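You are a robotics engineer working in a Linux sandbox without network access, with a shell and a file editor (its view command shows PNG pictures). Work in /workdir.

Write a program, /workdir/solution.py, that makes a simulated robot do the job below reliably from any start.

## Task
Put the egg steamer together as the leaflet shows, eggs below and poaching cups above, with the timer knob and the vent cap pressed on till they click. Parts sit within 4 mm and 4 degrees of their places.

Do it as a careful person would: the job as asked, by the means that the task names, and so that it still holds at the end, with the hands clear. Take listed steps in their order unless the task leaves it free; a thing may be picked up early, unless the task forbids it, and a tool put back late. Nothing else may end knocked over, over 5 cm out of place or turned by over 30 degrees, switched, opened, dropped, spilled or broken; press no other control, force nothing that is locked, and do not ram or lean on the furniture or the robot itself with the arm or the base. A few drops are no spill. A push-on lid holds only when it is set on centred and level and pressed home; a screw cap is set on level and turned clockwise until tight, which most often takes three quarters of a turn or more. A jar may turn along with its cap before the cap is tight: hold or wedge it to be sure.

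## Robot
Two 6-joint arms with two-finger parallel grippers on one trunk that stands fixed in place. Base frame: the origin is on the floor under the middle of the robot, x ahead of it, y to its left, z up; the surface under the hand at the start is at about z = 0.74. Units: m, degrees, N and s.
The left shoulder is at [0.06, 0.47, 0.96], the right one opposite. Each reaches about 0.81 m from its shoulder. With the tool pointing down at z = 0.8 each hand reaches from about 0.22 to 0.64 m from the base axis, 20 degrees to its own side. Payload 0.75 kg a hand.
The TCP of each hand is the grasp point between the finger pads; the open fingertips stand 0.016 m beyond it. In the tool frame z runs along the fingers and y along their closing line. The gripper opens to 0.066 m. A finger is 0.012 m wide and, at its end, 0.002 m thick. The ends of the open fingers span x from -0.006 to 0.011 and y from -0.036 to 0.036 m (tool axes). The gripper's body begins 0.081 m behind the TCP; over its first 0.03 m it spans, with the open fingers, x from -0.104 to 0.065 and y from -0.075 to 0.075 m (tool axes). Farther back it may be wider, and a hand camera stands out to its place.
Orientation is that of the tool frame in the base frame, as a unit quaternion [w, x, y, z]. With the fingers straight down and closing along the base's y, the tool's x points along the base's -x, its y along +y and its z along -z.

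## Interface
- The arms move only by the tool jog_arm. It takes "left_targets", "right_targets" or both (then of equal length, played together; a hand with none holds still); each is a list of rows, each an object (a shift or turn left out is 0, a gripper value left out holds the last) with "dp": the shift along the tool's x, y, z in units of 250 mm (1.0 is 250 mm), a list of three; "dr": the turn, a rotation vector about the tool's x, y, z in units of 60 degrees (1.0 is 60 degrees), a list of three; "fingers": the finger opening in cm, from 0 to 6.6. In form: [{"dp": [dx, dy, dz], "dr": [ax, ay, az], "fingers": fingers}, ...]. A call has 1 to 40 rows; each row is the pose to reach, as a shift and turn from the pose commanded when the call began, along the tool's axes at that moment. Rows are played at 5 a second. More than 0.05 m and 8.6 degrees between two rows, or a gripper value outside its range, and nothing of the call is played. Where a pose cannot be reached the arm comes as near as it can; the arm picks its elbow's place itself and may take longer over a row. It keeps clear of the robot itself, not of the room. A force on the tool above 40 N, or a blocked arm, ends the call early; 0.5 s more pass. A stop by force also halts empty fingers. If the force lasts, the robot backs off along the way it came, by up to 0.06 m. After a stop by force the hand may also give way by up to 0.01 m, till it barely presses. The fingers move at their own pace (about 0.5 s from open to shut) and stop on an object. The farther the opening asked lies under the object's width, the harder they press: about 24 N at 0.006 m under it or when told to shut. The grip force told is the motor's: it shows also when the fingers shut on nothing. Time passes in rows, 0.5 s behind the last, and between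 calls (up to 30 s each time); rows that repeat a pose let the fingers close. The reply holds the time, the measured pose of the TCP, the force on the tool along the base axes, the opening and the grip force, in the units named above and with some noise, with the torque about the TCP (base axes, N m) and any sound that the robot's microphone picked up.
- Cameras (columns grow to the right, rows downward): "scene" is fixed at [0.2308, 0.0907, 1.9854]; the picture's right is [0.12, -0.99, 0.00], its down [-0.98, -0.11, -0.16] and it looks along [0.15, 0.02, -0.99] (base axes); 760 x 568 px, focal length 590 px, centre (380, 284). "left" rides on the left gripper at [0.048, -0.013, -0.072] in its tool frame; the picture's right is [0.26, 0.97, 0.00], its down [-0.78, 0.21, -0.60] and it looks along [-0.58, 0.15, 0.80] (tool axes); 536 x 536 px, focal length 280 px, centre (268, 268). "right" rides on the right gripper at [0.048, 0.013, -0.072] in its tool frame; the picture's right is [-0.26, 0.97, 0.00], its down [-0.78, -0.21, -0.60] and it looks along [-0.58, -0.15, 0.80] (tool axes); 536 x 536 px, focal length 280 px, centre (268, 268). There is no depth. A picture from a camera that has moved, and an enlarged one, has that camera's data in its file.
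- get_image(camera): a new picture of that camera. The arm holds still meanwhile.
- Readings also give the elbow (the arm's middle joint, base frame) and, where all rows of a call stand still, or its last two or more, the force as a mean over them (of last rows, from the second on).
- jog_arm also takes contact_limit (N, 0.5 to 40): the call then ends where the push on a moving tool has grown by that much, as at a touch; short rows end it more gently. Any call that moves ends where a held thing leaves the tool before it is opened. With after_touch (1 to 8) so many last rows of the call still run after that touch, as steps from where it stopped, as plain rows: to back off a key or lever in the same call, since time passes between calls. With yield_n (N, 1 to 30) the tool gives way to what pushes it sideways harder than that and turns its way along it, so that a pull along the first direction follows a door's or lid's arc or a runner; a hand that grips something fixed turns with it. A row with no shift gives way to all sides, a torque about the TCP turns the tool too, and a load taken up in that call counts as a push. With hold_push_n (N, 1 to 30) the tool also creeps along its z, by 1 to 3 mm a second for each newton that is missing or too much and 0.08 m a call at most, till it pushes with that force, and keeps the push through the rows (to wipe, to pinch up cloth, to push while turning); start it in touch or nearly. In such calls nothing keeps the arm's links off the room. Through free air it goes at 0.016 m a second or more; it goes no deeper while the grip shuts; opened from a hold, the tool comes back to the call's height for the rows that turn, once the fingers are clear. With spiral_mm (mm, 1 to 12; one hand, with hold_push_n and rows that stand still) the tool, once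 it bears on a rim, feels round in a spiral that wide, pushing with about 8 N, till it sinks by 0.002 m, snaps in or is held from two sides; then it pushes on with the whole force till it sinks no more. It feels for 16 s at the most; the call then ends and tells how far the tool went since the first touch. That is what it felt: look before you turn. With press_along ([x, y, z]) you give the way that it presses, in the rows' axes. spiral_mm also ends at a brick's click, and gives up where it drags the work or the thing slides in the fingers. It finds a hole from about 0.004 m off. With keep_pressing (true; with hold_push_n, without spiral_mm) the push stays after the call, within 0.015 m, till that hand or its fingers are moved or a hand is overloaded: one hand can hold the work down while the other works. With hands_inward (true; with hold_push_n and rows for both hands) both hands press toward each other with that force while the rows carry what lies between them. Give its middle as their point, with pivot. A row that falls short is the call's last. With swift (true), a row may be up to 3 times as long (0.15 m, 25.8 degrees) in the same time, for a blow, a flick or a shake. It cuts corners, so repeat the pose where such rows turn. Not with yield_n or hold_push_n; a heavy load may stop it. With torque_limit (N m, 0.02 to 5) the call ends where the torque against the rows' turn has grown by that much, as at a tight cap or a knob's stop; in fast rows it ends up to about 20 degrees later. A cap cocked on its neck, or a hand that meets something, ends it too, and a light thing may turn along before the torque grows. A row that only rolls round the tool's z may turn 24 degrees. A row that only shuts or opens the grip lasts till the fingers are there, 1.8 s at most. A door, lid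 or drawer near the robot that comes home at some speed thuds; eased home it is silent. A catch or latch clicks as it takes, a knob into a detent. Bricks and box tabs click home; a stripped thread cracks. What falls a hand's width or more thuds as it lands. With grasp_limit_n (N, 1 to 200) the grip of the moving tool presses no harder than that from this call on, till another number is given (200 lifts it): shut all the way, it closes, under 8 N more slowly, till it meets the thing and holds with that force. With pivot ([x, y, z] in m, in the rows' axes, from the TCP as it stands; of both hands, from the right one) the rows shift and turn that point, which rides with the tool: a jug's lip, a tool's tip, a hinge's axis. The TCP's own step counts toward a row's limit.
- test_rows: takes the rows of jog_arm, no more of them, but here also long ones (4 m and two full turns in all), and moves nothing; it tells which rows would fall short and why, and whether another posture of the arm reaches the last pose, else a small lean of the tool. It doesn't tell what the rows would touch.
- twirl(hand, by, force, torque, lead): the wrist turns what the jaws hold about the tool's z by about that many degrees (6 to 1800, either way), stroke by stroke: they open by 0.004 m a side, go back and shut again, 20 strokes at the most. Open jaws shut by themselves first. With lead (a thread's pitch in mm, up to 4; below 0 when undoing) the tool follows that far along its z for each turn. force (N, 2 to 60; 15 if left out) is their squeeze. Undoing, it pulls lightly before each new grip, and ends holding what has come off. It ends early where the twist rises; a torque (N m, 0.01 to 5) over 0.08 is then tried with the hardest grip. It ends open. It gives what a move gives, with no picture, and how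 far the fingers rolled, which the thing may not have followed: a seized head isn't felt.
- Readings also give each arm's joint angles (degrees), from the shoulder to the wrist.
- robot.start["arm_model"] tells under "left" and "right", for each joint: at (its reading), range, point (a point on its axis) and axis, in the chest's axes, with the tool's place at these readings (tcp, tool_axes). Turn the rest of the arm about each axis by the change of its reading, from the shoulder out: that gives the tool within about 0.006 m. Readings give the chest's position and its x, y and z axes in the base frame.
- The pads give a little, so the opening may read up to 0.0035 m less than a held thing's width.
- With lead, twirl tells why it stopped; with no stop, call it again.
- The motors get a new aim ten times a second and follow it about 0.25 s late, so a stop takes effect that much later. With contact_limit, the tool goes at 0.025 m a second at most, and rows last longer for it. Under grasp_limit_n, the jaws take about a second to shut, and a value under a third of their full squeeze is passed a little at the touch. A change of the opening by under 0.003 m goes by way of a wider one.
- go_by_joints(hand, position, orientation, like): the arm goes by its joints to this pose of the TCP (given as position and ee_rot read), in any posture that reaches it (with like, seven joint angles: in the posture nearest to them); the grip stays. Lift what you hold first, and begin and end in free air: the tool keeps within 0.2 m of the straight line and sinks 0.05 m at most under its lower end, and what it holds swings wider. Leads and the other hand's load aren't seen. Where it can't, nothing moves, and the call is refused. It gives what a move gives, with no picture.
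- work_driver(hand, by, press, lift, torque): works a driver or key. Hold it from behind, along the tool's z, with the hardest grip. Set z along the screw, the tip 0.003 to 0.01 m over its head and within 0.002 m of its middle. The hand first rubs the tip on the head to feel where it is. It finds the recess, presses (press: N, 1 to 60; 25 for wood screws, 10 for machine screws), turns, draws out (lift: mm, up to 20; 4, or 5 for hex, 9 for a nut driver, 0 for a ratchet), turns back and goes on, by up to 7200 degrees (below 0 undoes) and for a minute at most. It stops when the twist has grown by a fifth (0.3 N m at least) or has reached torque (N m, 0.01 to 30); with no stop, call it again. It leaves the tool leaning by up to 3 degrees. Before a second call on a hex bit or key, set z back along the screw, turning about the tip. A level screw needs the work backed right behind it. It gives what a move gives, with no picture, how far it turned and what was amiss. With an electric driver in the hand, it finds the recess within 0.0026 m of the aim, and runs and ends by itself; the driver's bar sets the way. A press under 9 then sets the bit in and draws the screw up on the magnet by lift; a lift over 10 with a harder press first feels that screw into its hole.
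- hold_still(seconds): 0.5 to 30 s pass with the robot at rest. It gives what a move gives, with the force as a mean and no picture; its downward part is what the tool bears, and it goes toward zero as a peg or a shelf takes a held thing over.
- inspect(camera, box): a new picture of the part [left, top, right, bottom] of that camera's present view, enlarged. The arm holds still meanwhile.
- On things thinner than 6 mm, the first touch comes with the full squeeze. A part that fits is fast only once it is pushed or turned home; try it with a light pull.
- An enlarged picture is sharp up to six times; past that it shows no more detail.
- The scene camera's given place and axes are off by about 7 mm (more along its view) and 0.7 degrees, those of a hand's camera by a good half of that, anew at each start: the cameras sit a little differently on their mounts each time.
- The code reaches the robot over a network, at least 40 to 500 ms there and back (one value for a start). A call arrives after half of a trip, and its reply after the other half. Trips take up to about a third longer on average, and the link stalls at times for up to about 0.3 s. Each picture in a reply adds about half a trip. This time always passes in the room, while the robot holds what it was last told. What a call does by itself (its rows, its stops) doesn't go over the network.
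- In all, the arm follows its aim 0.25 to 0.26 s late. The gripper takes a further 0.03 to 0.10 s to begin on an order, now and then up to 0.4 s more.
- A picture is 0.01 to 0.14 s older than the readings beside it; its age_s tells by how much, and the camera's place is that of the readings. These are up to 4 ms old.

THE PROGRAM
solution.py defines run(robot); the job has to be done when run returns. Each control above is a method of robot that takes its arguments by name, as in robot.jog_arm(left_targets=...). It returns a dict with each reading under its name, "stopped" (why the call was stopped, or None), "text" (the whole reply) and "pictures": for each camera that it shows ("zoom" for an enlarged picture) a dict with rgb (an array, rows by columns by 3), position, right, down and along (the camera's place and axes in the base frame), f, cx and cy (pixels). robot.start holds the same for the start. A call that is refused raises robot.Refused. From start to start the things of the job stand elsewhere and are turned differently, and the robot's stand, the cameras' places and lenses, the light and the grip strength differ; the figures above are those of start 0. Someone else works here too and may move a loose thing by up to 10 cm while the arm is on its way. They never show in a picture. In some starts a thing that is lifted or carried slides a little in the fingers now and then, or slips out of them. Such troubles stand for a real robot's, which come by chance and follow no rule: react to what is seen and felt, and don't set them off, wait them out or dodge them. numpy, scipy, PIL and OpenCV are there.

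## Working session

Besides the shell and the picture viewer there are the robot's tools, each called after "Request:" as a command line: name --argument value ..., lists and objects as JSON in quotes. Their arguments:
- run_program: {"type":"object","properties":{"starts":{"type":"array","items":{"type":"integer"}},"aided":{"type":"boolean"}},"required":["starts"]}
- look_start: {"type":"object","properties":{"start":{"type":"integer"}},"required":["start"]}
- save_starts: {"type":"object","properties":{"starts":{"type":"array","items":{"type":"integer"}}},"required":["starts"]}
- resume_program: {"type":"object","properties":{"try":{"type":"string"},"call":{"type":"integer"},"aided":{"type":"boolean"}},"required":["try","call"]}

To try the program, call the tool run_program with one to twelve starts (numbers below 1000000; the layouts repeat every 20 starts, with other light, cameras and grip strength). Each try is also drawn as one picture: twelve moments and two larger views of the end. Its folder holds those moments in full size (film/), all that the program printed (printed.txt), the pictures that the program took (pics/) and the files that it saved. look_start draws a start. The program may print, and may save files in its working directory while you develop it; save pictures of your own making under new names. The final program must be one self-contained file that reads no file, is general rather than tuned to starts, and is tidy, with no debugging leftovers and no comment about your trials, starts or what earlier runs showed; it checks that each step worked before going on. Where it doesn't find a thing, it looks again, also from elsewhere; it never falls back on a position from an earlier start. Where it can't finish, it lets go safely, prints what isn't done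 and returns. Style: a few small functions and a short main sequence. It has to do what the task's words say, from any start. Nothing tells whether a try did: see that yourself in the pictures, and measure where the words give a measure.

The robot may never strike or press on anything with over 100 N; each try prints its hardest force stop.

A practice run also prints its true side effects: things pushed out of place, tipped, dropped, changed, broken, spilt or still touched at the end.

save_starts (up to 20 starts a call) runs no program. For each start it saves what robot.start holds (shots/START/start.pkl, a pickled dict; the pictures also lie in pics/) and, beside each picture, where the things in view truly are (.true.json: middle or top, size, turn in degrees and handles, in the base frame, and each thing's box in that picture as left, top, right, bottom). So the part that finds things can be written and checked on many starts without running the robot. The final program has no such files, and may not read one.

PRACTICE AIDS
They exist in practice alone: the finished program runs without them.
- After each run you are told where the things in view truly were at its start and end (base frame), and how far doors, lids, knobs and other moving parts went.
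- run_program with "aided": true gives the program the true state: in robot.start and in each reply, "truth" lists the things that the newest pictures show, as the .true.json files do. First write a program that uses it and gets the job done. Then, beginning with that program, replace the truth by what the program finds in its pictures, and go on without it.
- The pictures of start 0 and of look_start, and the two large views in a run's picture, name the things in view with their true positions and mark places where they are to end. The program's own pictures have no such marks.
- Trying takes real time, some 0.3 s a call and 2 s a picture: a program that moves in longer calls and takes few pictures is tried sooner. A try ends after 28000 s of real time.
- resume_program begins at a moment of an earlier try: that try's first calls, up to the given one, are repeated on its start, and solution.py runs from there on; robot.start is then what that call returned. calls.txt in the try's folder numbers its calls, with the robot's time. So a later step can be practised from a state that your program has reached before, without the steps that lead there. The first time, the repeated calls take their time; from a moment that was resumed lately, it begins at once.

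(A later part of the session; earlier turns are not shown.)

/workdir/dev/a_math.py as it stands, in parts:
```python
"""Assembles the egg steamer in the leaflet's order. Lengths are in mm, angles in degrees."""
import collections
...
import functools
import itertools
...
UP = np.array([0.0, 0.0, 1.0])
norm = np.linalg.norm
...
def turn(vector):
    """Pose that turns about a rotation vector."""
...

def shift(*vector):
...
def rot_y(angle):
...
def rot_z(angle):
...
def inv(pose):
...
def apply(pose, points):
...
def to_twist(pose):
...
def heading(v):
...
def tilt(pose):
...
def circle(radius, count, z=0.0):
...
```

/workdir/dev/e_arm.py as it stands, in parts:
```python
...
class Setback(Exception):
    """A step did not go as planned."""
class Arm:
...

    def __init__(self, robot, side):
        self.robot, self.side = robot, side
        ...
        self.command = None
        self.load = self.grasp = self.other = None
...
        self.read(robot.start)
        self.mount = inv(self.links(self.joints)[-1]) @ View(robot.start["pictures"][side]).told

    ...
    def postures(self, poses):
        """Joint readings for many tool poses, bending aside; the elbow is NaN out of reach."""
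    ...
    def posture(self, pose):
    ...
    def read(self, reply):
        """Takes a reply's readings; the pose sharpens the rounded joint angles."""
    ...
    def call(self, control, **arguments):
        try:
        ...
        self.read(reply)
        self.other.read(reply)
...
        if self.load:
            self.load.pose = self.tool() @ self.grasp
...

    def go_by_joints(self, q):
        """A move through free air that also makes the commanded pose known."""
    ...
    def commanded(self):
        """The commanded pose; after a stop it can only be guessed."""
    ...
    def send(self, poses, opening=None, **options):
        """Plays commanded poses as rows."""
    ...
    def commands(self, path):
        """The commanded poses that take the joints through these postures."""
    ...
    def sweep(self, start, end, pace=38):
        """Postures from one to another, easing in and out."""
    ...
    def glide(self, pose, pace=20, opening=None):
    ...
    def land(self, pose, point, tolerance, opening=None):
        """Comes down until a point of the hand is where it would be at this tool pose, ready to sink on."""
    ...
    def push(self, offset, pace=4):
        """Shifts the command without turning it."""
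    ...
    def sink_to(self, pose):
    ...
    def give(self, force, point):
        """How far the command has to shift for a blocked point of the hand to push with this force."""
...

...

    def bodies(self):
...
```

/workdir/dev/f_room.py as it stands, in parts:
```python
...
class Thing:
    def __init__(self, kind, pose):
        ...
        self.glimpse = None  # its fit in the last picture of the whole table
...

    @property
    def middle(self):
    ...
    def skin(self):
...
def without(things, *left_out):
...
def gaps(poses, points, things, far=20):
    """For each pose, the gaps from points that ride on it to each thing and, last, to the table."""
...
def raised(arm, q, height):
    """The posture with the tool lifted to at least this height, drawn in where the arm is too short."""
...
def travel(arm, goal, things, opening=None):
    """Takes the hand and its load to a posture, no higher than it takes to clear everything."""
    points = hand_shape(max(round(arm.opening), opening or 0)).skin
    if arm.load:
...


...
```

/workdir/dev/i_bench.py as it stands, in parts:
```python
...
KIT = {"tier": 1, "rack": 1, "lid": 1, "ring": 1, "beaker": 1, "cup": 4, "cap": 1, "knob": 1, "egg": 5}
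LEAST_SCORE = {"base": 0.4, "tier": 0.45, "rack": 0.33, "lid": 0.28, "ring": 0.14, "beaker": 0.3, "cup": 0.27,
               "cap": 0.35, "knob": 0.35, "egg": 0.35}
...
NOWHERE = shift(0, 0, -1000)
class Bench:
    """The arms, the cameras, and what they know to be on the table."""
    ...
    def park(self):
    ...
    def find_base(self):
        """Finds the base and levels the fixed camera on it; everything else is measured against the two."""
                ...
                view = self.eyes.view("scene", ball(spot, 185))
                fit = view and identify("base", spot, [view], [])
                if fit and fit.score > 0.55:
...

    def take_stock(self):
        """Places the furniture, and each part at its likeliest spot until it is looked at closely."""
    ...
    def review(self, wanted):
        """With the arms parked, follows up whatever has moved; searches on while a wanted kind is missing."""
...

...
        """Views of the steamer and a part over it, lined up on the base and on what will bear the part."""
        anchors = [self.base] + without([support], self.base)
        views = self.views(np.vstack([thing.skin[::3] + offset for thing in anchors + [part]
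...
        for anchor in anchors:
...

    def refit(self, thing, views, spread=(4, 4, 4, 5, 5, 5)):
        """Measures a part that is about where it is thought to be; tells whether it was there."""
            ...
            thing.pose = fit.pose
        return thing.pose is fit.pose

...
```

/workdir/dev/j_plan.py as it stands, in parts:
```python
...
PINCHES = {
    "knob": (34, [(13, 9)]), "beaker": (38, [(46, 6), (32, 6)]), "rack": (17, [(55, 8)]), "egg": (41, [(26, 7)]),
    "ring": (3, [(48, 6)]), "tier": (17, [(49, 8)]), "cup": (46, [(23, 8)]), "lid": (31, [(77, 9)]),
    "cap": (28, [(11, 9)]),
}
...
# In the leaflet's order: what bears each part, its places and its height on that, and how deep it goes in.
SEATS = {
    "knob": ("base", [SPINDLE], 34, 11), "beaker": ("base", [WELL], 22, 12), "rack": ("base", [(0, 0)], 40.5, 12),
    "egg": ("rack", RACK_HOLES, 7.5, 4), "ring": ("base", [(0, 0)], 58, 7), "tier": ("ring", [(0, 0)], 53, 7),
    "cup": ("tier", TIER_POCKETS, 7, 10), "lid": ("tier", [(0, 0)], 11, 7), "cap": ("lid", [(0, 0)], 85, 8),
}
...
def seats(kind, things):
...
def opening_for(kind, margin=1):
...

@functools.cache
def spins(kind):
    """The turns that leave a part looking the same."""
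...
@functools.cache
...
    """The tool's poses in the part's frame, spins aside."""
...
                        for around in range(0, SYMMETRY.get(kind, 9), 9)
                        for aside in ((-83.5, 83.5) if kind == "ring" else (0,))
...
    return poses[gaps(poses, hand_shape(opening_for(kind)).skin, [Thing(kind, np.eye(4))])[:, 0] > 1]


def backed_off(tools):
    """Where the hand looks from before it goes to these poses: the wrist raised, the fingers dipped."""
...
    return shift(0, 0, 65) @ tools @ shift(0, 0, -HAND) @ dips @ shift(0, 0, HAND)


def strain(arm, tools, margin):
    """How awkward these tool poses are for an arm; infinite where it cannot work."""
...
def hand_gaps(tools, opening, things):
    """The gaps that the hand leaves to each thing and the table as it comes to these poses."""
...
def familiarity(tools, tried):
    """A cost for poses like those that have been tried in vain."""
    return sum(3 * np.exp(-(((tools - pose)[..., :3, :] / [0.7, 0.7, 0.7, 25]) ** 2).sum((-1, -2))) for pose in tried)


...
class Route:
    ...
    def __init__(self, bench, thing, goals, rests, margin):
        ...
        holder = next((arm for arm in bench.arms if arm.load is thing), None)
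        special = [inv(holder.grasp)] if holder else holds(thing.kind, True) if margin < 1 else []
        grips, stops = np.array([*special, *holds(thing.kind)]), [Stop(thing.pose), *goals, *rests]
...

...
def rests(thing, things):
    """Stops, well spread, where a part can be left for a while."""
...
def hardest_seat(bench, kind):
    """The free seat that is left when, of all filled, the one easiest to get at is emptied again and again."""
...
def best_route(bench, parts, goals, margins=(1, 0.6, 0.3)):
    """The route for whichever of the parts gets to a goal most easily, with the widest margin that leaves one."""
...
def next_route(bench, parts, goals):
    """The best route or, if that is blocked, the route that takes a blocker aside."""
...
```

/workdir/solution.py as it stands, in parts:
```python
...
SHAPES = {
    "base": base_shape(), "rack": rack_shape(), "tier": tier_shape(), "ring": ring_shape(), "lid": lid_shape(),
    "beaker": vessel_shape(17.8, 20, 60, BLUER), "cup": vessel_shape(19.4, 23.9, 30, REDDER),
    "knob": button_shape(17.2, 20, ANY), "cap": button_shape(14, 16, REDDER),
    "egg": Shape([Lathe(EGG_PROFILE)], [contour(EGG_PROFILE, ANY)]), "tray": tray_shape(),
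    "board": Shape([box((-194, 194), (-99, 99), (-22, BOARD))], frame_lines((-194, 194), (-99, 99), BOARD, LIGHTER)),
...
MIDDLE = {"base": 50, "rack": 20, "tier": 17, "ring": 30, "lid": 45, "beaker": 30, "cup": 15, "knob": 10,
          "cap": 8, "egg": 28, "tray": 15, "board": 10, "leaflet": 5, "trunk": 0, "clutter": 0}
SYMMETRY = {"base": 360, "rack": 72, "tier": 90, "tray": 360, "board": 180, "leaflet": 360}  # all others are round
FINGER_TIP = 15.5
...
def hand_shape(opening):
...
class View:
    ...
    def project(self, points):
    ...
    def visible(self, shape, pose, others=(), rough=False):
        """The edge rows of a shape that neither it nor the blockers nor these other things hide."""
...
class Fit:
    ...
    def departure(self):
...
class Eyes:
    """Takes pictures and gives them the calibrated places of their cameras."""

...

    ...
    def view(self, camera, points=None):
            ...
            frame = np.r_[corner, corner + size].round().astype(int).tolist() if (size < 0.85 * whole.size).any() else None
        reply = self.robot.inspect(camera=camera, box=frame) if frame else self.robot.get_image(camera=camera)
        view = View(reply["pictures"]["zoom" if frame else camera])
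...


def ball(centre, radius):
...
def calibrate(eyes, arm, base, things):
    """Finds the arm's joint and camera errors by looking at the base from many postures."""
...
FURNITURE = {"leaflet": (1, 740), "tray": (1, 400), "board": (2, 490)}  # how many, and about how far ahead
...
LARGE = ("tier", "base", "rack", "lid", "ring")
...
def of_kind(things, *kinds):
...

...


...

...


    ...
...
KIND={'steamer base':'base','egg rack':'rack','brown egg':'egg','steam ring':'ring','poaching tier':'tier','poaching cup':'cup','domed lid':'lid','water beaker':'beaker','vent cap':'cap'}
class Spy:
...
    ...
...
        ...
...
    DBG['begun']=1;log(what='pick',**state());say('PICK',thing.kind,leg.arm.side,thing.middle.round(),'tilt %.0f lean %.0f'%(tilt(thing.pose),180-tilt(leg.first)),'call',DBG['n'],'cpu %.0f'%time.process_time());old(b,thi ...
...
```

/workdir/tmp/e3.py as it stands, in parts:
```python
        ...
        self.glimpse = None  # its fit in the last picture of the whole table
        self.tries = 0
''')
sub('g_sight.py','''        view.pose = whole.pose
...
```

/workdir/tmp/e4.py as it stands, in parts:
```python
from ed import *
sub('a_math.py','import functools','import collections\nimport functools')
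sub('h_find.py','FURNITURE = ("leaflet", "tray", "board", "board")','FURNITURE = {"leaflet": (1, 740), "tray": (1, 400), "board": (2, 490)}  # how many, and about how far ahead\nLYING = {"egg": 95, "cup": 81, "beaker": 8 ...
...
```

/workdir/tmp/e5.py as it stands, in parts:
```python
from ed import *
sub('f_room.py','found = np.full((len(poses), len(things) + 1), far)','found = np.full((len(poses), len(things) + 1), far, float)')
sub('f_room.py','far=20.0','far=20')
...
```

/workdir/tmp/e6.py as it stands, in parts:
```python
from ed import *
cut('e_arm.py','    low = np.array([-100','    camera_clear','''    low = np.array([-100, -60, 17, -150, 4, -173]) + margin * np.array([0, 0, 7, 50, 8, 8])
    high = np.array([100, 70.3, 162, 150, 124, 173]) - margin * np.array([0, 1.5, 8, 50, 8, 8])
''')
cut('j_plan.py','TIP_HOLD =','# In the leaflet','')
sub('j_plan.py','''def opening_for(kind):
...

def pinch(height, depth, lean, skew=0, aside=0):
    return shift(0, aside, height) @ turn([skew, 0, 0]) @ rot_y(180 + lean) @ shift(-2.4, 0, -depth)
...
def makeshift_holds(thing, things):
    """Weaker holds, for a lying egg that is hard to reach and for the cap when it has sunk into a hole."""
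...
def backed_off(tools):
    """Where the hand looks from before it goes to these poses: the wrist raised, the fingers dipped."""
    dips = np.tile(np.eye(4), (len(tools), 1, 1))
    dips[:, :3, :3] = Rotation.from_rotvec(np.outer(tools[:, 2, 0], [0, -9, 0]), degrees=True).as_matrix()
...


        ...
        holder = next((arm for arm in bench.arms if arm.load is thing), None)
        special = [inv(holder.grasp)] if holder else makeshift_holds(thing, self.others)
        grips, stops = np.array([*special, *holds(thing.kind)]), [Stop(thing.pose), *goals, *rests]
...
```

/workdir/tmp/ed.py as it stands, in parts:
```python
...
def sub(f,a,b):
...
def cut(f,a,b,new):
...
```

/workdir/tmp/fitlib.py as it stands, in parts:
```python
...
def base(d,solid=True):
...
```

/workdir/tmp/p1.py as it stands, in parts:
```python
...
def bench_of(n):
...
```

```bash
cd /workdir/tmp
cat > e7.py <<'E'
from ed import *
sub('j_plan.py','# In the leaflet','''# Weaker pinches for where there is no other way: with the very tips, or skewed by an angle against the axis.
MAKESHIFTS = {"knob": [(15, 13, 0)], "beaker": [(54, 13, 0)], "cup": [(26, 13, 0)], "cap": [(13, 12, 0), (14, 15.5, 0)],
              "egg": [(29, 14, 0), (27, 6, -25), (27, 6, 25)]}
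# In the leaflet''')
cut('j_plan.py','def pinch(','@functools.cache','')
cut('j_plan.py','def holds(kind):','def backed_off','''def holds(kind, makeshift=False):
    """The tool's poses in the part's frame, spins aside."""
    pinches = MAKESHIFTS.get(kind, []) if makeshift else [(*pinch, 0) for pinch in PINCHES[kind][1]]
    poses = np.reshape([rot_z(around) @ shift(0, aside, height) @ turn([skew, 0, 0]) @ rot_y(lean) @ shift(-2.4, 0, -depth)
                        for around in range(0, SYMMETRY.get(kind, 9), 9)
                        for aside in ((-83.5, 83.5) if kind == "ring" else (0,))
                        for height, depth, skew in pinches
                        for lean in (range(112, 249, 4) if kind in LARGE else range(0, 360, 6 if skew else 3))], (-1, 4, 4))
    return poses[gaps(poses, hand_shape(opening_for(kind)).skin, [Thing(kind, np.eye(4))])[:, 0] > 1]


''')
sub('j_plan.py','makeshift_holds(thing, self.others)','holds(thing.kind, True) if margin < 1 else []')
sub('j_plan.py','[0.7, 0.7, 0.7, 50]','[0.7, 0.7, 0.7, 25]')
cut('j_plan.py','    dips = np.tile','    return shift(0, 0, 65)','''    dips = np.zeros_like(tools) + np.eye(4)
    dips[..., :3, :3] = Rotation.from_rotvec(tools[..., 2, :1] * [0, -9, 0], degrees=True).as_matrix()
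''')
sub('f_room.py','hand_shape(round(arm.opening)).skin','hand_shape(max(round(arm.opening), opening or 0)).skin')
sub('f_room.py','        self.tries = 0\n','        self.seatings = 0\n')
sub('e_arm.py','''    def grip(self, opening):
        self.send([self.commanded()] * 2, opening)
''','''    def grip(self, opening, **options):
        self.send([self.commanded()] * 2, opening, **options)
''')
sub('e_arm.py','''        self.load = self.grasp = self.other = None
''','''        self.load = self.grasp = self.other = None
        self.clicks = 0
''')
sub('e_arm.py','''        self.other.read(reply)
''','''        self.other.read(reply)
        self.clicks += "click" in reply["text"]
''')
E
python e7.py; cat > ../dev/k_act.py <<'E'
# ---------------------------------------------------------------- picking, placing and pressing

PUSH_ON = ("knob", "cap")
SQUEEZE = {"egg": 18}  # N; the other parts take the full grip


def roomy_opening(thing, tool, things):
    """The opening that best shares the room between the part inside the fingers and the things outside."""
    def tightness(opening):
        outside = hand_gaps(tool[None], opening, without(things, thing))[0]
        return np.exp(-np.r_[(opening - width) / 2, outside] / 2).sum()
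    width = PINCHES[thing.kind][0]
    return min(range(width + 4, width + 20, 3), key=tightness)


def pick(bench, thing, leg):
    arm, planned, opening = leg.arm, thing.pose, roomy_opening(thing, leg.first, bench.things)
    travel(arm, arm.posture(backed_off(leg.first)), bench.things, opening)
    bench.confirm(thing, arm)
    bench.tried.append(leg.first)
    tool = thing.pose @ inv(planned) @ leg.first
    arm.land(shift(0, 0, 8) @ tool, UP * FINGER_TIP, 0.9)
    thing.glimpse = None
    overlap = FINGER_TIP - apply(inv(tool), thing.skin)[:, 2].min()
    arm.sink_to(shift(0, 0, min(overlap - 5.5, 0)) @ tool)
    arm.grip(0, grasp_limit_n=SQUEEZE.get(thing.kind, 200))
    if abs(arm.opening - PINCHES[thing.kind][0]) > 1 + PINCHES[thing.kind][0] / 4:
        arm.grip(opening)
        raise Setback(f"the fingers missed the {thing.kind}")
    arm.load, arm.grasp = thing, inv(arm.tool()) @ thing.pose
    arm.glide(shift(0, 0, 22) @ arm.tool(), 8)


def aim(bench, arm, stop):
    """Measures the part in the fingers; returns the pose at the stop that is nearest to how it is turned now."""
    thing = arm.load
    if stop.support:
        views = bench.steamer_views(stop.support, thing, arm.side)
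    else:
        views = bench.views(ball(thing.middle, thing.shape.radius + 25), arm.side)
    if not still_holds(arm) or (not bench.refit(thing, views) and stop.support):
        raise Setback(f"the {thing.kind} has slipped")
    arm.grasp = inv(arm.tool()) @ thing.pose
    step = SYMMETRY.get(thing.kind, 0.01)
    return stop.pose @ rot_z(step * round(heading((inv(stop.pose) @ thing.pose)[:3, 0]) / step))


def line_up(bench, arm, stop):
    """Brings the held part to just above the stop, by eye; returns the tool's pose at which it will be down."""
    goal, tolerance = aim(bench, arm, stop), 0.4 if stop.support else 1.0
    for attempt in range(4):
        arm.land(shift(0, 0, stop.depth + 4) @ goal @ inv(arm.grasp), arm.grasp[:3, 3], tolerance)
        goal = aim(bench, arm, stop)
        aside, askew = norm((goal - arm.load.pose)[:2, 3]), norm(to_twist(inv(goal) @ arm.load.pose)[3:])
        if max(aside / 1.5, askew / 3) < tolerance * (1 + 0.3 * attempt):
            return goal @ inv(arm.grasp)
    raise Setback(f"the {arm.load.kind} does not line up")


def place(bench, leg):
    arm, stop, thing = leg.arm, leg.stop, leg.arm.load
    bench.tried.append(leg.last)
    travel(arm, arm.posture(shift(0, 0, stop.depth + 16) @ leg.last), bench.things)
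    tool = line_up(bench, arm, stop)
    for height in (1.5, -2.5):
        arm.sink_to(shift(0, 0, height) @ tool)
    if stop.support and (arm.tool() - tool)[2, 3] > 0.5 * stop.depth + 1:
        raise Setback(f"the {thing.kind} does not go in")
    arm.load, thing.seated = None, bool(stop.support)
    thing.seatings += thing.seated
    arm.grip(roomy_opening(thing, tool, bench.things))
    arm.glide(backed_off(tool), 14)


def still_holds(arm):
    return arm.opening > 0.4 * PINCHES[arm.load.kind][0]


def withdraw(arm):
    """Lifts the hand out of any touch, makes its commanded pose known again and notes a lost load."""
    for _ in range(3):
        with contextlib.suppress(Setback):
            arm.send(arm.commands(arm.sweep(arm.joints, raised(arm, arm.joints, arm.tool()[2, 3] + 40), 12)))
            arm.go_by_joints(arm.joints)
            break
    if arm.load and not still_holds(arm):
        arm.load.pose, arm.load = NOWHERE, None


def carry(bench, route):
    """Does a route's first leg; a part that will not go there is set down on the table."""
    thing, arm = route.thing, route.legs[0].arm
    for attempt in range(6):
        try:
            if attempt == 0:
                pick(bench, thing, route.legs[0])
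            goals = route.goals if attempt < 3 else rests(thing, bench.things)
            return place(bench, best_route(bench, [thing], goals, [route.margin / 3]).legs[0])
        except Setback as setback:
            print("Setback:", setback)
            withdraw(arm)
            if not arm.load:
                return None
    raise Setback(f"the {thing.kind} cannot be set down")


def pressing_pose(bench, thing):
    """The best arm and tool pose for pressing on a part's top, and the point of the shut fingers that does it."""
    leans = np.arange(-66, 67, 3)
    tips = np.c_[2.95 - 5.25 * np.sign(leans), 0 * leans, 0 * leans + FINGER_TIP]
    top = shift(0, 0, thing.shape.skin[:, 2].max())
    tools = thing.pose @ top @ spins(thing.kind) @ np.array([[rot_y(180 + a) @ shift(-tip)] for a, tip in zip(leans, tips)])
    costs = np.array([strain(arm, tools, 0.5) for arm in bench.arms]) + (leans[:, None] / 25) ** 2
    usable = np.isfinite(costs).any(0)
    costs[:, usable] += np.exp(4 - hand_gaps(tools[usable], 0, without(bench.things, thing)).min(1) / 2)
    arm, lean, spin = np.unravel_index(costs.argmin(), costs.shape)
    return bench.arms[arm], tools[lean, spin], tips[lean]


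def press_home(bench, thing):
    """Presses a push-on part with the shut fingers, harder and harder, until it clicks."""
    for _ in range(3):
        arm, tool, tip = pressing_pose(bench, thing)
        hold, clicks = inv(thing.pose) @ tool, arm.clicks
        try:
            travel(arm, arm.posture(backed_off(tool)), bench.things, opening_for(thing.kind))
            bench.confirm(thing, arm)
            arm.land(shift(0, 0, 6) @ thing.pose @ hold, tip, 0.9, opening=0)
            arm.sink_to(thing.pose @ hold)
            for _ in range(4):
                if arm.clicks == clicks:
                    arm.push(arm.give(-8 * UP, tip))
        except Setback as setback:
            print("Setback:", setback)
        withdraw(arm)
        bench.park()
        if arm.clicks > clicks:
            return
        set_in(bench, thing.kind)
    raise Setback(f"the {thing.kind} does not click")


# ---------------------------------------------------------------- the job

def misfit(thing, seat):
    """How far a part is from a seat, in mm or degrees, whichever is more."""
    error, step = inv(seat.pose) @ thing.pose, SYMMETRY.get(thing.kind, 0.01)
    turned = (heading(error[:3, 0]) + step / 2) % step - step / 2
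    return max(norm(thing.middle - apply(seat.pose, UP * MIDDLE[thing.kind])), np.hypot(tilt(error), turned))


def check_seats(bench, kind):
    """Measures the seated parts of a kind; those that are off count as loose again."""
    parts, places = [thing for thing in of_kind(bench.things, kind) if thing.seated], seats(kind, bench.things)
    views = bench.steamer_views(places[0].support, parts[0]) if parts else []
    for thing in parts:
        found = bench.refit(thing, views)
        seat = min(places, key=lambda seat: misfit(thing, seat))
        thing.seated = found and misfit(thing, seat) < min(2.5 + 0.5 * thing.seatings, 4)
        if thing.seated and kind in LARGE:
            facing = heading((thing if kind in SYMMETRY else bench.base).pose[:3, 0])
            thing.pose = shift(*thing.middle[:2], seat.pose[2, 3]) @ rot_z(facing)
    return all(thing.seated for thing in parts)


def set_in(bench, kind):
    """Works on the parts of one kind until all of them are seen to sit right."""
    for _ in range(7 + 4 * KIT[kind]):
        bench.review(kind)
        if not check_seats(bench, kind):
            bench.review(kind)
        loose = [thing for thing in of_kind(bench.things, kind) if not thing.seated]
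        if not loose:
            return
        carry(bench, next_route(bench, loose, [hardest_seat(bench, kind)]))
        bench.park()
    raise Setback(f"the {kind} does not come to sit right")


def prepare(bench):
    for arm in bench.arms:
        arm.go_by_joints(arm.joints)
    bench.park()
    bench.find_base()
    bench.take_stock()
    for arm in bench.arms:
        calibrate(bench.eyes, arm, bench.base, bench.things)


def run(robot):
    bench, to_do = Bench(robot), list(SEATS)
    try:
        prepare(bench)
        for kind in SEATS:
            set_in(bench, kind)
            if kind in PUSH_ON:
                press_home(bench, of_kind(bench.things, kind)[0])
            to_do.remove(kind)
        print("The steamer is assembled.")
    except Setback as setback:
        print(f"Stopped because {setback}. Not done: {', '.join(to_do)}.")
E
cat > ../dev/z_debug.py <<'E'


# ================================================================ development only
import pickle,time,traceback,builtins,copy
np.set_printoptions(precision=1,suppress=True,linewidth=200)
OUT=open('out.txt','w');DBG=dict(t=0,n=0,truth=None,bench=None,k=0,pic=0)
def say(*a): builtins.print('%6.1f'%DBG['t'],*a,file=OUT,flush=True)
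def print(*a):
    say('PRINT',*a)
    if not str(a[0]).startswith('Setback'): builtins.print(*a)
KIND={'steamer base':'base','egg rack':'rack','brown egg':'egg','steam ring':'ring','poaching tier':'tier','poaching cup':'cup','domed lid':'lid','water beaker':'beaker','vent cap':'cap'}
class Spy:
    def __init__(s,r): s.r=r;s.start=r.start;s.Refused=r.Refused
    def __getattr__(s,name):
        def f(**k):
            r=getattr(s.r,name)(**k);DBG['n']+=1;DBG['t']=r.get('time',DBG['t'])
            if r.get('pictures'):
                DBG['pic']+=1
                if k.get('camera')=='scene' and r.get('truth'): DBG['truth']=r['truth']
            extra=[l for l in r['text'].split('\n') if l and not l.startswith(('time','left_','right_','chest'))]
            if name not in('inspect','get_image') and (extra or r['stopped']): say('   TEXT',DBG['n'],name,extra,r['stopped'],[x for x in r if 'sound' in x])
            return r
        return f
def true_base():
    t=[t for t in DBG['truth'] or [] if 'base' in t['name']]
    if t: DBG['tb']=shift(t[0]['centre'][0]*1000,t[0]['centre'][1]*1000,741)@rot_z(t[0]['yaw'])@shift(-35.5,0,0)
    return DBG.get('tb')
def versus(kind,pose):
    T=[t for t in DBG['truth'] or [] if KIND.get(t['name'])==kind];tb=true_base()
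    if not T or tb is None: return ''
    c=apply(tb@inv(DBG['bench'].base.pose)@pose,SHAPES[kind].centre);t=min(T,key=lambda t:norm(np.array(t['centre'])*1000-c))
    return 'err %s tilt %.1f/%s'%(c-np.array(t['centre'])*1000,tilt(pose),t.get('tilt'))
def snap(tag,views,thing,pose=None):
    pose=thing.pose if pose is None else pose;ims=[];DBG['k']+=1;b=DBG['bench']
    for v in views:
        im=np.uint8(np.clip(v.rgb-8,0,255))[:,:,::-1].copy()
        for t,P,col in [(b.base,b.base.pose,(255,200,0)),(thing,pose,(0,255,0))]:
            for p in v.project(apply(P,v.visible(t.shape,P,without(b.things,t))[:,:3])): cv2.circle(im,tuple(map(int,p*16)),14,col,-1,cv2.LINE_AA,4)
        s=480/max(im.shape);im=cv2.resize(im,None,fx=s,fy=s,interpolation=cv2.INTER_AREA);o=np.zeros((480,480,3),np.uint8);o[:im.shape[0],:im.shape[1]]=im[:480,:480];ims.append(o)
    if ims: cv2.imwrite('d%03d_%s_%s.jpg'%(DBG['k'],tag,thing.kind),np.hstack(ims))
    return 'd%03d'%DBG['k']
def state():
    b=DBG['bench'];return dict(things=[(t.kind,t.pose,t.seated) for t in b.things],q=[a.joints for a in b.arms],errors=[a.errors for a in b.arms],opening=[a.opening for a in b.arms],scene=b.eyes.scene,truth=DBG['truth'],call=DBG['n'],t=DBG['t'],tried=list(b.tried),
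        load=[(b.things.index(a.load),a.grasp) if a.load else None for a in b.arms])
LOG=open('log.pkl','wb')
def log(**k): pickle.dump(k,LOG);LOG.flush()
def hook(owner,name):
    def deco(f):
        old=owner[name] if isinstance(owner,dict) else getattr(owner,name)
        new=lambda *a,**k:f(old,*a,**k)
        owner.__setitem__(name,new) if isinstance(owner,dict) else setattr(owner,name,new)
    return deco
GL=globals()
@hook(Eyes,'view')
def _(old,s,*a):
    v=old(s,*a)
    if v: v.id=DBG['pic'];log(what='view',id=v.id,camera=v.camera,pose=v.pose,focal=v.focal,centre=v.centre,**state())
    return v
@hook(Fit,'shake')
def _(old,s,*a): DBG['fit']=old(s,*a);return DBG['fit']
@hook(GL,'identify')
def _(old,kind,spot,views,things):
    f=old(kind,spot,views,things)
    if kind not in FURNITURE: say('  identify',kind,f.middle,'%.2f'%f.score,(100*f.scores).round(),versus(kind,f.pose),[v.id for v in views],snap('id',views,Thing(kind,f.pose)) if DBG.get('begun') or f.score<LEAST_SCORE[kind]*1.2 else '')
    return f
@hook(Bench,'refit')
def _(old,s,thing,views,*a):
    p=thing.pose;r=old(s,thing,views,*a);f=DBG['fit']
    say('  refit',thing.kind,r,'%.2f'%f.score,(100*f.scores).round(),'moved',f.departure(),versus(thing.kind,f.pose) if len(views)>1 else '',[v.id for v in views],snap('refit',views,thing,f.pose));return r
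@hook(Bench,'steamer_views')
def _(old,s,support,*a):
    p,p2=s.base.pose,inv(s.base.pose)@support.pose;V=old(s,support,*a)
    say('  anchor base',to_twist(inv(p)@s.base.pose)[[0,1,5]],support.kind,to_twist(inv(s.base.pose)@support.pose)[[0,1,5]],'drift',*[s.eyes.place(v.camera)[:3,3]-v.pose[:3,3] for v in V]);return V
@hook(Arm,'land')
def _(old,s,pose,point,*a,**k):
    n=DBG['n']
    try: old(s,pose,point,*a,**k)
    finally: say('  land',DBG['n']-n,'miss',apply(s.tool(),point)-apply(pose,point),'q',s.joints.round())
@hook(Arm,'sink_to')
def _(old,s,pose): old(s,pose);say('  sunk',(s.tool()-pose)[:3,3],'F',s.reply[s.side+'_contact_force'])
@hook(Arm,'give')
def _(old,s,f,p): g=old(s,f,p);say('  give',g,'tip',apply(s.tool(),p),'F',s.reply[s.side+'_contact_force']);return g
@hook(Arm,'grip')
def _(old,s,o,**k): old(s,o,**k);say('  grip',o,'->%.1f'%s.opening,s.reply[s.side+'_finger_force'])
@hook(GL,'aim')
def _(old,b,arm,stop): g=old(b,arm,stop);say('  aim miss',(arm.load.pose-g)[:3,3],to_twist(arm.load.pose@inv(g))[3:]);return g
@hook(GL,'withdraw')
def _(old,arm): say('  withdraw from',arm.tool()[:3,3],'F',arm.reply[arm.side+'_contact_force']);old(arm)
@hook(GL,'pick')
def _(old,b,thing,leg):
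    DBG['begun']=1;log(what='pick',**state());say('PICK',thing.kind,leg.arm.side,thing.middle.round(),'tilt %.0f lean %.0f'%(tilt(thing.pose),180-tilt(leg.first)),'call',DBG['n'],'cpu %.0f'%time.process_time());old(b,thing,leg)
@hook(GL,'place')
def _(old,b,leg):
    say('PLACE',leg.arm.load.kind,'seat' if leg.stop.support else 'rest',leg.stop.pose[:3,3].round(),'tilt %.0f lean %.0f'%(tilt(leg.stop.pose),180-tilt(leg.last)),'call',DBG['n']);old(b,leg)
@hook(GL,'check_seats')
def _(old,b,kind):
    DBG['mis']=[];r=old(b,kind)
    if DBG['mis']: say('CHECK',kind,r,np.array(DBG['mis'][len(SEATS[kind][1])::len(SEATS[kind][1])+1]))
    return r
@hook(GL,'misfit')
def _(old,t,seat):
    m=old(t,seat);DBG['mis'].append(m)
    if len(DBG['mis'])%(len(SEATS[t.kind][1])+1)==0: say('  misfit',to_twist(inv(seat.pose)@t.pose)[:3],'tilt %.1f'%tilt(inv(seat.pose)@t.pose))
    return m
@hook(GL,'calibrate')
def _(old,eyes,arm,*a): old(eyes,arm,*a);say('calibrated',arm.side,arm.errors)
def final_truth(b):
    b.eyes.view('scene');tb=true_base()
    for t in DBG['truth'] or []:
        if t['name'] in KIND: say('TRUE',KIND[t['name']],apply(inv(tb),np.array(t['centre'])*1000)-SHAPES[KIND[t['name']]].centre*[0,0,1],'tilt',t.get('tilt'),'yaw',round(t['yaw']-heading(tb[:3,0])))
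@hook(Bench,'__init__')
def _(old,s,r): DBG['bench']=s;old(s,r)
@hook(GL,'run')
def _(old,robot):
    log(what='start',start={k:v for k,v in robot.start.items()})
    try: old(Spy(robot));final_truth(DBG['bench'])
    except Exception: say(traceback.format_exc());builtins.print(traceback.format_exc()[-300:])
    say('END cpu',time.process_time())
E
cat > ../mk.sh <<'E'
#!/bin/bash
cd /workdir; if [ "$1" = final ]; then cat dev/[a-w]_*.py > solution.py; else cat dev/[a-w]_*.py dev/z_debug.py $2 > solution.py; fi; python -c "import ast;ast.parse(open('/workdir/solution.py').read())"; wc -l solution.py
E
chmod +x ../mk.sh; cat > e8.py <<'E'
from ed import *
sub('a_math.py','import collections\n','import collections\nimport contextlib\n')
sub('i_bench.py','def steamer_views(self, support, part=None):','def steamer_views(self, support, part, first="scene"):')
sub('i_bench.py','''for thing in anchors + [part or support]
                                      for offset in circle(14, 4)]))''','''for thing in anchors + [part]
                                      for offset in circle(14, 4)]), first)''')
sub('i_bench.py','''        return thing.pose is fit.pose
''','''        return thing.pose is fit.pose

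    def confirm(self, thing, arm):
        """Measures a part with the hand that is about to touch it."""
        expected, view = thing.middle, self.eyes.view(arm.side, ball(thing.middle, thing.shape.radius + 20))
        if not (view and self.refit(thing, [view], (3, 3, 2, 0.5, 0.5, 0.5))) or norm(thing.middle - expected) > 8:
            thing.glimpse = None
            raise Setback(f"the {thing.kind} is not where it was")
''')
E
python e8.py; cd ..; cat > tmp/short.py <<'E'

@hook(GL,'press_home')
def _(old,b,t):
    try: old(b,t)
    except Setback as e: say('PRESS FAILED',e)
@hook(GL,'carry')
def _(old,b,r):
    DBG['c']=DBG.get('c',0)+1
    if DBG['c']>4: raise Setback('enough')
    old(b,r)
E
./mk.sh dev tmp/short.py; cd tmp; timeout 300 python p1.py 30 26 | cut -c1-400
```

```text
1894 solution.py
30 16 19  knob: r0/0=1 beaker: r9/9=1 rack: l15/15=2 egg: l14/29=3 r21/21=2 l18/17=1 r5/21> l12/11=1 FAIL there is no way to move the egg
   egg at [655.  37. 741.] tilt 1 head -45: left 0 right 0
   egg at [469.  55. 789.] tilt 0 head -84: left 747 best gap 7.4 rack leans -66,-63,-60,-57,-54,-51,-48,-45,-42,-39,-36,-33,-30,-27,-24,-21,-18,-15,-12,-9,-6,-3,0,3,6,9,12,15,18,21,24,27,30,33,36,39,42,45,48,51,54,57,60,63 right 258 best gap 5.2 egg leans -66,-63,-60,-57,-54,-51,-48,-45,-42,-39,-36,-33,-30,33,36,39,42,45,48,51,54,57,60,63
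 ring: l3/4=1 tier: r32/32=3 cup: l0/29=3 r20/21=2 l11/11=2 l11/11=2 lid: r36/36=3 cap: r36/36=7
26 22 33  knob: r0/0=1 beaker: r0/0=0 rack: l0/0> r36/36=3 egg: r41/42=5 r45/60=21(m0.6) r46/60=14 r44/63=10 l50/51>(m0.6) r15/15=1 ring: [cup]l8/9> l7/8> r28/28=2 tier: r31/32=3 cup: r18/42=4 r27/45=4 r23/24=3 l3/3> r18/18=2 lid: r35/36=3 cap: r15/14> r36/36=6
```

```bash
cd /workdir/tmp && python - <<'E'
from p1 import *
for n in (30,26,35,34):
    b=bench_of(n);a=b.arms[0];print(n,a.errors.round(2).tolist())
b=bench_of(30);a=b.arms[0]
t=max(of_kind(b.things,'egg'),key=lambda t:t.middle[0]);tools=(t.pose@spins('egg')@holds('egg',True)[:120,None]).reshape(-1,4,4);q=a.postures(tools)
ok=np.isfinite(q[:,2])&(abs(q[:,3])<60)&(abs(q[:,5])<90);i=np.flatnonzero(ok)[np.argsort(q[ok,1])[:6]]
oth=without(b.things,t);g=hand_gaps(tools[i],45,oth)
for k,r in zip(i,g): print(q[k],a.postures(backed_off(tools[k])),round(lean(tools[k])),r.min(),([t.kind for t in oth]+['T'])[r.argmin()])
E
```

```text
30 [-1.28, -0.15, 0.06, 3.2, -2.7, 0.4, -10.75, -1.35, 0.79, 0.09, 0.07, -0.0, -1.19, 2.13, 4.61, 0.15, -0.18, -0.1, 0.01, 0.0, 0.1, 0.0]
26 [-1.08, -0.31, -0.18, 2.22, 1.17, -0.11, 9.38, 1.75, -0.54, 0.19, 0.22, -0.0, -2.45, 1.4, 0.35, 0.06, 0.21, 0.19, 0.0, -0.0, 0.06, 0.03]
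35 [-1.58, 0.31, -0.46, 1.77, -1.72, 2.74, -3.07, 0.26, -0.1, 0.02, -0.11, -0.0, 0.72, 3.34, -1.75, 0.47, 0.27, 0.28, 0.01, -0.01, -0.03, -0.22]
34 [-0.9, 0.06, 0.14, 1.49, -0.08, -1.17, 3.08, -2.95, -0.39, 0.1, -0.22, -0.0, 3.05, 3.11, 9.29, -0.04, 0.14, 0.01, 0.01, 0.0, -0.06, 0.02]
[-35.7  66.6  51.6  54.6   8.8 -60.9] [-35.7  58.7  54.3  13.3  19.5 -19.7] 59 -17.399999618530273 base
[-35.6  67.   48.8  26.6  12.7 -32.9] [-35.6  59.3  51.1   8.9  24.6 -15.3] 56 -18.399999618530273 base
[-32.8  67.   48.7 -32.9  12.7  32.3] [-32.8  59.3  51.  -15.2  24.6  14.8] 56 -14.800000190734863 base
[-35.6  67.7  45.3  15.2  17.8 -21.5] [-35.5  60.3  47.2   6.1  30.  -12.5] 53 -13.0 base
[-32.9  67.7  45.3 -21.4  17.8  20.9] [-32.9  60.4  47.2 -12.4  30.1  12. ] 53 -12.800000190734863 base
[-38.4  68.6  45.3  49.4  21.3 -61.1] [-38.3  61.   47.8  26.7  30.2 -38.9] 56 -18.600000381469727 base
```

Request:
run_program --starts '[22,30,24,20]' --aided true

```text
start 22: the program ran to its end; ended at 692 s after 399 calls; force stops 0; side effects: none; picture: runs/013_start22/film.png
truly, at the start (base frame, m): steamer base middle [0.53, -0.005, 0.772], turned -90.0 degrees; egg rack middle [0.338, 0.428, 0.781], turned -23.0 degrees; brown egg middle [0.424, 0.187, 0.766], turned 116.0 degrees; brown egg middle [0.298, -0.029, 0.778], turned 157.0 degrees; brown egg middle [0.327, -0.185, 0.778], turned -169.0 degrees; brown egg middle [0.433, 0.283, 0.778], turned 170.0 degrees; brown egg middle [0.406, -0.235, 0.76], turned -180.0 degrees; steam ring middle [0.557, 0.458, 0.78], turned -99.0 degrees; poaching tier middle [0.357, -0.361, 0.778], turned -90.0 degrees; poaching cup middle [0.611, 0.305, 0.765], turned -39.0 degrees; poaching cup middle [0.328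, 0.253, 0.765], turned -142.0 degrees; poaching cup middle [0.304, 0.049, 0.765], turned -90.0 degrees; poaching cup middle [0.552, 0.179, 0.755], turned -25.0 degrees; domed lid middle [0.558, -0.407, 0.796], turned 96.0 degrees; water beaker middle [0.273, -0.113, 0.78], turned 35.0 degrees; vent cap middle [0.578, -0.172, 0.748], turned -162.0 degrees
truly, at the end (base frame, m): steamer base middle [0.53, -0.005, 0.772], turned -90.0 degrees; egg rack middle [0.338, 0.428, 0.781], turned -23.0 degrees; brown egg middle [0.424, 0.184, 0.766], turned 111.0 degrees; brown egg middle [0.324, -0.019, 0.774], turned 128.0 degrees; brown egg middle [0.352, -0.145, 0.77], turned 99.0 degrees; brown egg middle [0.429, 0.321, 0.77], turned -176.0 degrees; brown egg middle [0.406, -0.235, 0.76], turned -180.0 degrees; steam ring middle [0.557, 0.458, 0.78], turned -99.0 degrees; poaching tier middle [0.357, -0.361, 0.778], turned -90.0 degrees; poaching cup middle [0.611, 0.305, 0.765], turned -39.0 degrees; poaching cup middle [0.328, 0.253, 0.765], turned -142.0 degrees; poaching cup middle [0.304, 0.049, 0.765], turned -90.0 degrees; poaching cup middle [0.552, 0.179, 0.755], turned -25.0 degrees; domed lid middle [0.558, -0.407, 0.796], turned 96.0 degrees; water beaker middle [0.565, -0.097, 0.792], turned 90.0 degrees; vent cap middle [0.578, -0.172, 0.748], turned -162.0 degrees
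Stopped because enough. Not done: rack, egg, ring, tier, cup, lid, cap.

start 30: the program ran to its end; ended at 506 s after 272 calls; force stops 0; side effects: none; picture: runs/013_start30/film.png
truly, at the start (base frame, m): steamer base middle [0.513, -0.008, 0.772], turned -90.0 degrees; egg rack middle [0.341, 0.357, 0.781], turned 20.0 degrees; brown egg middle [0.56, 0.17, 0.768], turned -156.0 degrees; brown egg middle [0.425, 0.162, 0.765], turned -40.0 degrees; brown egg middle [0.659, 0.039, 0.768], turned 174.0 degrees; brown egg middle [0.372, 0.007, 0.781], turned -90.0 degrees; brown egg middle [0.314, -0.219, 0.77], turned 16.0 degrees; steam ring middle [0.58, 0.311, 0.78], turned 6.0 degrees; poaching tier middle [0.367, -0.33, 0.778], turned -90.0 degrees; poaching cup middle [0.304, 0.205, 0.765], turned -90.0 degrees; poaching cup middle [0.304, 0.127, 0.765], turned -90.0 degrees; poaching cup middle [0.278, 0.034, 0.765], turned 112.0 degrees; poaching cup middle [0.261, -0.046, 0.762], turned -61.0 degrees; domed lid middle [0.563, -0.33, 0.796], turned -90.0 degrees; water beaker middle [0.376, -0.12, 0.78], turned 175.0 degrees; vent cap middle [0.521, -0.212, 0.748], turned 7.0 degrees
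truly, at the end (base frame, m): steamer base middle [0.513, -0.008, 0.772], turned -90.0 degrees; egg rack middle [0.514, 0.027, 0.811], turned -90.0 degrees; brown egg middle [0.56, 0.17, 0.768], turned -156.0 degrees; brown egg middle [0.563, 0.027, 0.815], turned 127.0 degrees; brown egg middle [0.659, 0.039, 0.768], turned 174.0 degrees; brown egg middle [0.372, 0.007, 0.781], turned -90.0 degrees; brown egg middle [0.314, -0.219, 0.77], turned 16.0 degrees; steam ring middle [0.58, 0.311, 0.78], turned 6.0 degrees; poaching tier middle [0.367, -0.33, 0.778], turned -90.0 degrees; poaching cup middle [0.304, 0.205, 0.765], turned -90.0 degrees; poaching cup middle [0.304, 0.127, 0.765], turned -90.0 degrees; poaching cup middle [0.278, 0.034, 0.765], turned 112.0 degrees; poaching cup middle [0.261, -0.046, 0.762], turned -61.0 degrees; domed lid middle [0.563, -0.33, 0.796], turned -90.0 degrees; water beaker middle [0.548, -0.099, 0.792], turned 166.0 degrees; vent cap middle [0.521, -0.212, 0.748], turned 7.0 degrees
Stopped because enough. Not done: egg, ring, tier, cup, lid, cap.

start 24: the program ran to its end; ended at 493 s after 291 calls; force stops 0; side effects: none; picture: runs/013_start24/film.png
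truly, at the start (base frame, m): steamer base middle [0.573, -0.056, 0.772], turned -88.0 degrees; egg rack middle [0.375, 0.385, 0.781], turned 23.0 degrees; brown egg middle [0.37, 0.226, 0.778], turned -13.0 degrees; brown egg middle [0.579, 0.181, 0.768], turned -88.0 degrees; brown egg middle [0.642, 0.157, 0.76], turned 24.0 degrees; brown egg middle [0.422, -0.043, 0.781], turned -90.0 degrees; brown egg middle [0.422, -0.109, 0.781], turned -90.0 degrees; steam ring middle [0.599, 0.393, 0.78], turned 77.0 degrees; poaching tier middle [0.4, -0.448, 0.778], turned -162.0 degrees; poaching cup middle [0.306, 0.057, 0.761], turned -7.0 degrees; poaching cup middle [0.473, 0.201, 0.76], turned 88.0 degrees; poaching cup middle [0.478, -0.236, 0.755], turned -137.0 degrees; poaching cup middle [0.354, -0.079, 0.765], turned -90.0 degrees; domed lid middle [0.613, -0.38, 0.796], turned -90.0 degrees; water beaker middle [0.348, -0.167, 0.78], turned 143.0 degrees; vent cap middle [0.584, -0.236, 0.748], turned -170.0 degrees
truly, at the end (base frame, m): steamer base middle [0.573, -0.056, 0.772], turned -88.0 degrees; egg rack middle [0.376, 0.383, 0.781], turned 23.0 degrees; brown egg middle [0.378, 0.27, 0.77], turned 48.0 degrees; brown egg middle [0.579, 0.181, 0.768], turned -88.0 degrees; brown egg middle [0.642, 0.157, 0.76], turned 24.0 degrees; brown egg middle [0.422, -0.043, 0.781], turned -90.0 degrees; brown egg middle [0.422, -0.109, 0.781], turned -90.0 degrees; steam ring middle [0.599, 0.393, 0.78], turned 77.0 degrees; poaching tier middle [0.4, -0.448, 0.778], turned -162.0 degrees; poaching cup middle [0.306, 0.057, 0.761], turned -7.0 degrees; poaching cup middle [0.473, 0.201, 0.76], turned 88.0 degrees; poaching cup middle [0.478, -0.236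, 0.755], turned -137.0 degrees; poaching cup middle [0.354, -0.079, 0.765], turned -90.0 degrees; domed lid middle [0.613, -0.38, 0.796], turned -90.0 degrees; water beaker middle [0.611, -0.147, 0.792], turned 7.0 degrees; vent cap middle [0.584, -0.236, 0.748], turned -170.0 degrees
Stopped because enough. Not done: rack, egg, ring, tier, cup, lid, cap.

start 20: the program ran to its end; ended at 566 s after 306 calls; force stops 0; side effects: none; picture: runs/013_start20/film.png
truly, at the start (base frame, m): steamer base middle [0.621, 0.115, 0.772], turned -94.0 degrees; egg rack middle [0.356, 0.384, 0.781], turned -88.0 degrees; brown egg middle [0.474, 0.181, 0.767], turned -81.0 degrees; brown egg middle [0.422, 0.189, 0.781], turned -90.0 degrees; brown egg middle [0.507, 0.099, 0.76], turned 64.0 degrees; brown egg middle [0.559, -0.09, 0.76], turned 134.0 degrees; brown egg middle [0.481, -0.13, 0.76], turned 13.0 degrees; steam ring middle [0.606, 0.51, 0.78], turned 96.0 degrees; poaching tier middle [0.394, -0.291, 0.778], turned -84.0 degrees; poaching cup middle [0.339, 0.269, 0.765], turned -2.0 degrees; poaching cup middle [0.354, 0.177, 0.765], turned -90.0 degrees; poaching cup middle [0.354, 0.099, 0.765], turned -90.0 degrees; poaching cup middle [0.304, 0.028, 0.76], turned 140.0 degrees; domed lid middle [0.618, -0.376, 0.796], turned -102.0 degrees; water beaker middle [0.505, -0.038, 0.758], turned -70.0 degrees; vent cap middle [0.586, -0.129, 0.748], turned 77.0 degrees
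truly, at the end (base frame, m): steamer base middle [0.621, 0.115, 0.772], turned -94.0 degrees; egg rack middle [0.468, 0.343, 0.781], turned -143.0 degrees; brown egg middle [0.474, 0.181, 0.767], turned -81.0 degrees; brown egg middle [0.422, 0.189, 0.781], turned -90.0 degrees; brown egg middle [0.507, 0.099, 0.76], turned 64.0 degrees; brown egg middle [0.559, -0.09, 0.76], turned 134.0 degrees; brown egg middle [0.481, -0.13, 0.76], turned 13.0 degrees; steam ring middle [0.606, 0.51, 0.78], turned 96.0 degrees; poaching tier middle [0.394, -0.291, 0.778], turned -84.0 degrees; poaching cup middle [0.339, 0.269, 0.765], turned -2.0 degrees; poaching cup middle [0.354, 0.177, 0.765], turned -90.0 degrees; poaching cup middle [0.354, 0.099, 0.765], turned -90.0 degrees; poaching cup middle [0.304, 0.028, 0.76], turned 140.0 degrees; domed lid middle [0.618, -0.376, 0.796], turned -102.0 degrees; water beaker middle [0.648, 0.021, 0.792], turned -131.0 degrees; vent cap middle [0.586, -0.129, 0.748], turned 77.0 degrees
Stopped because enough. Not done: rack, egg, ring, tier, cup, lid, cap.
```

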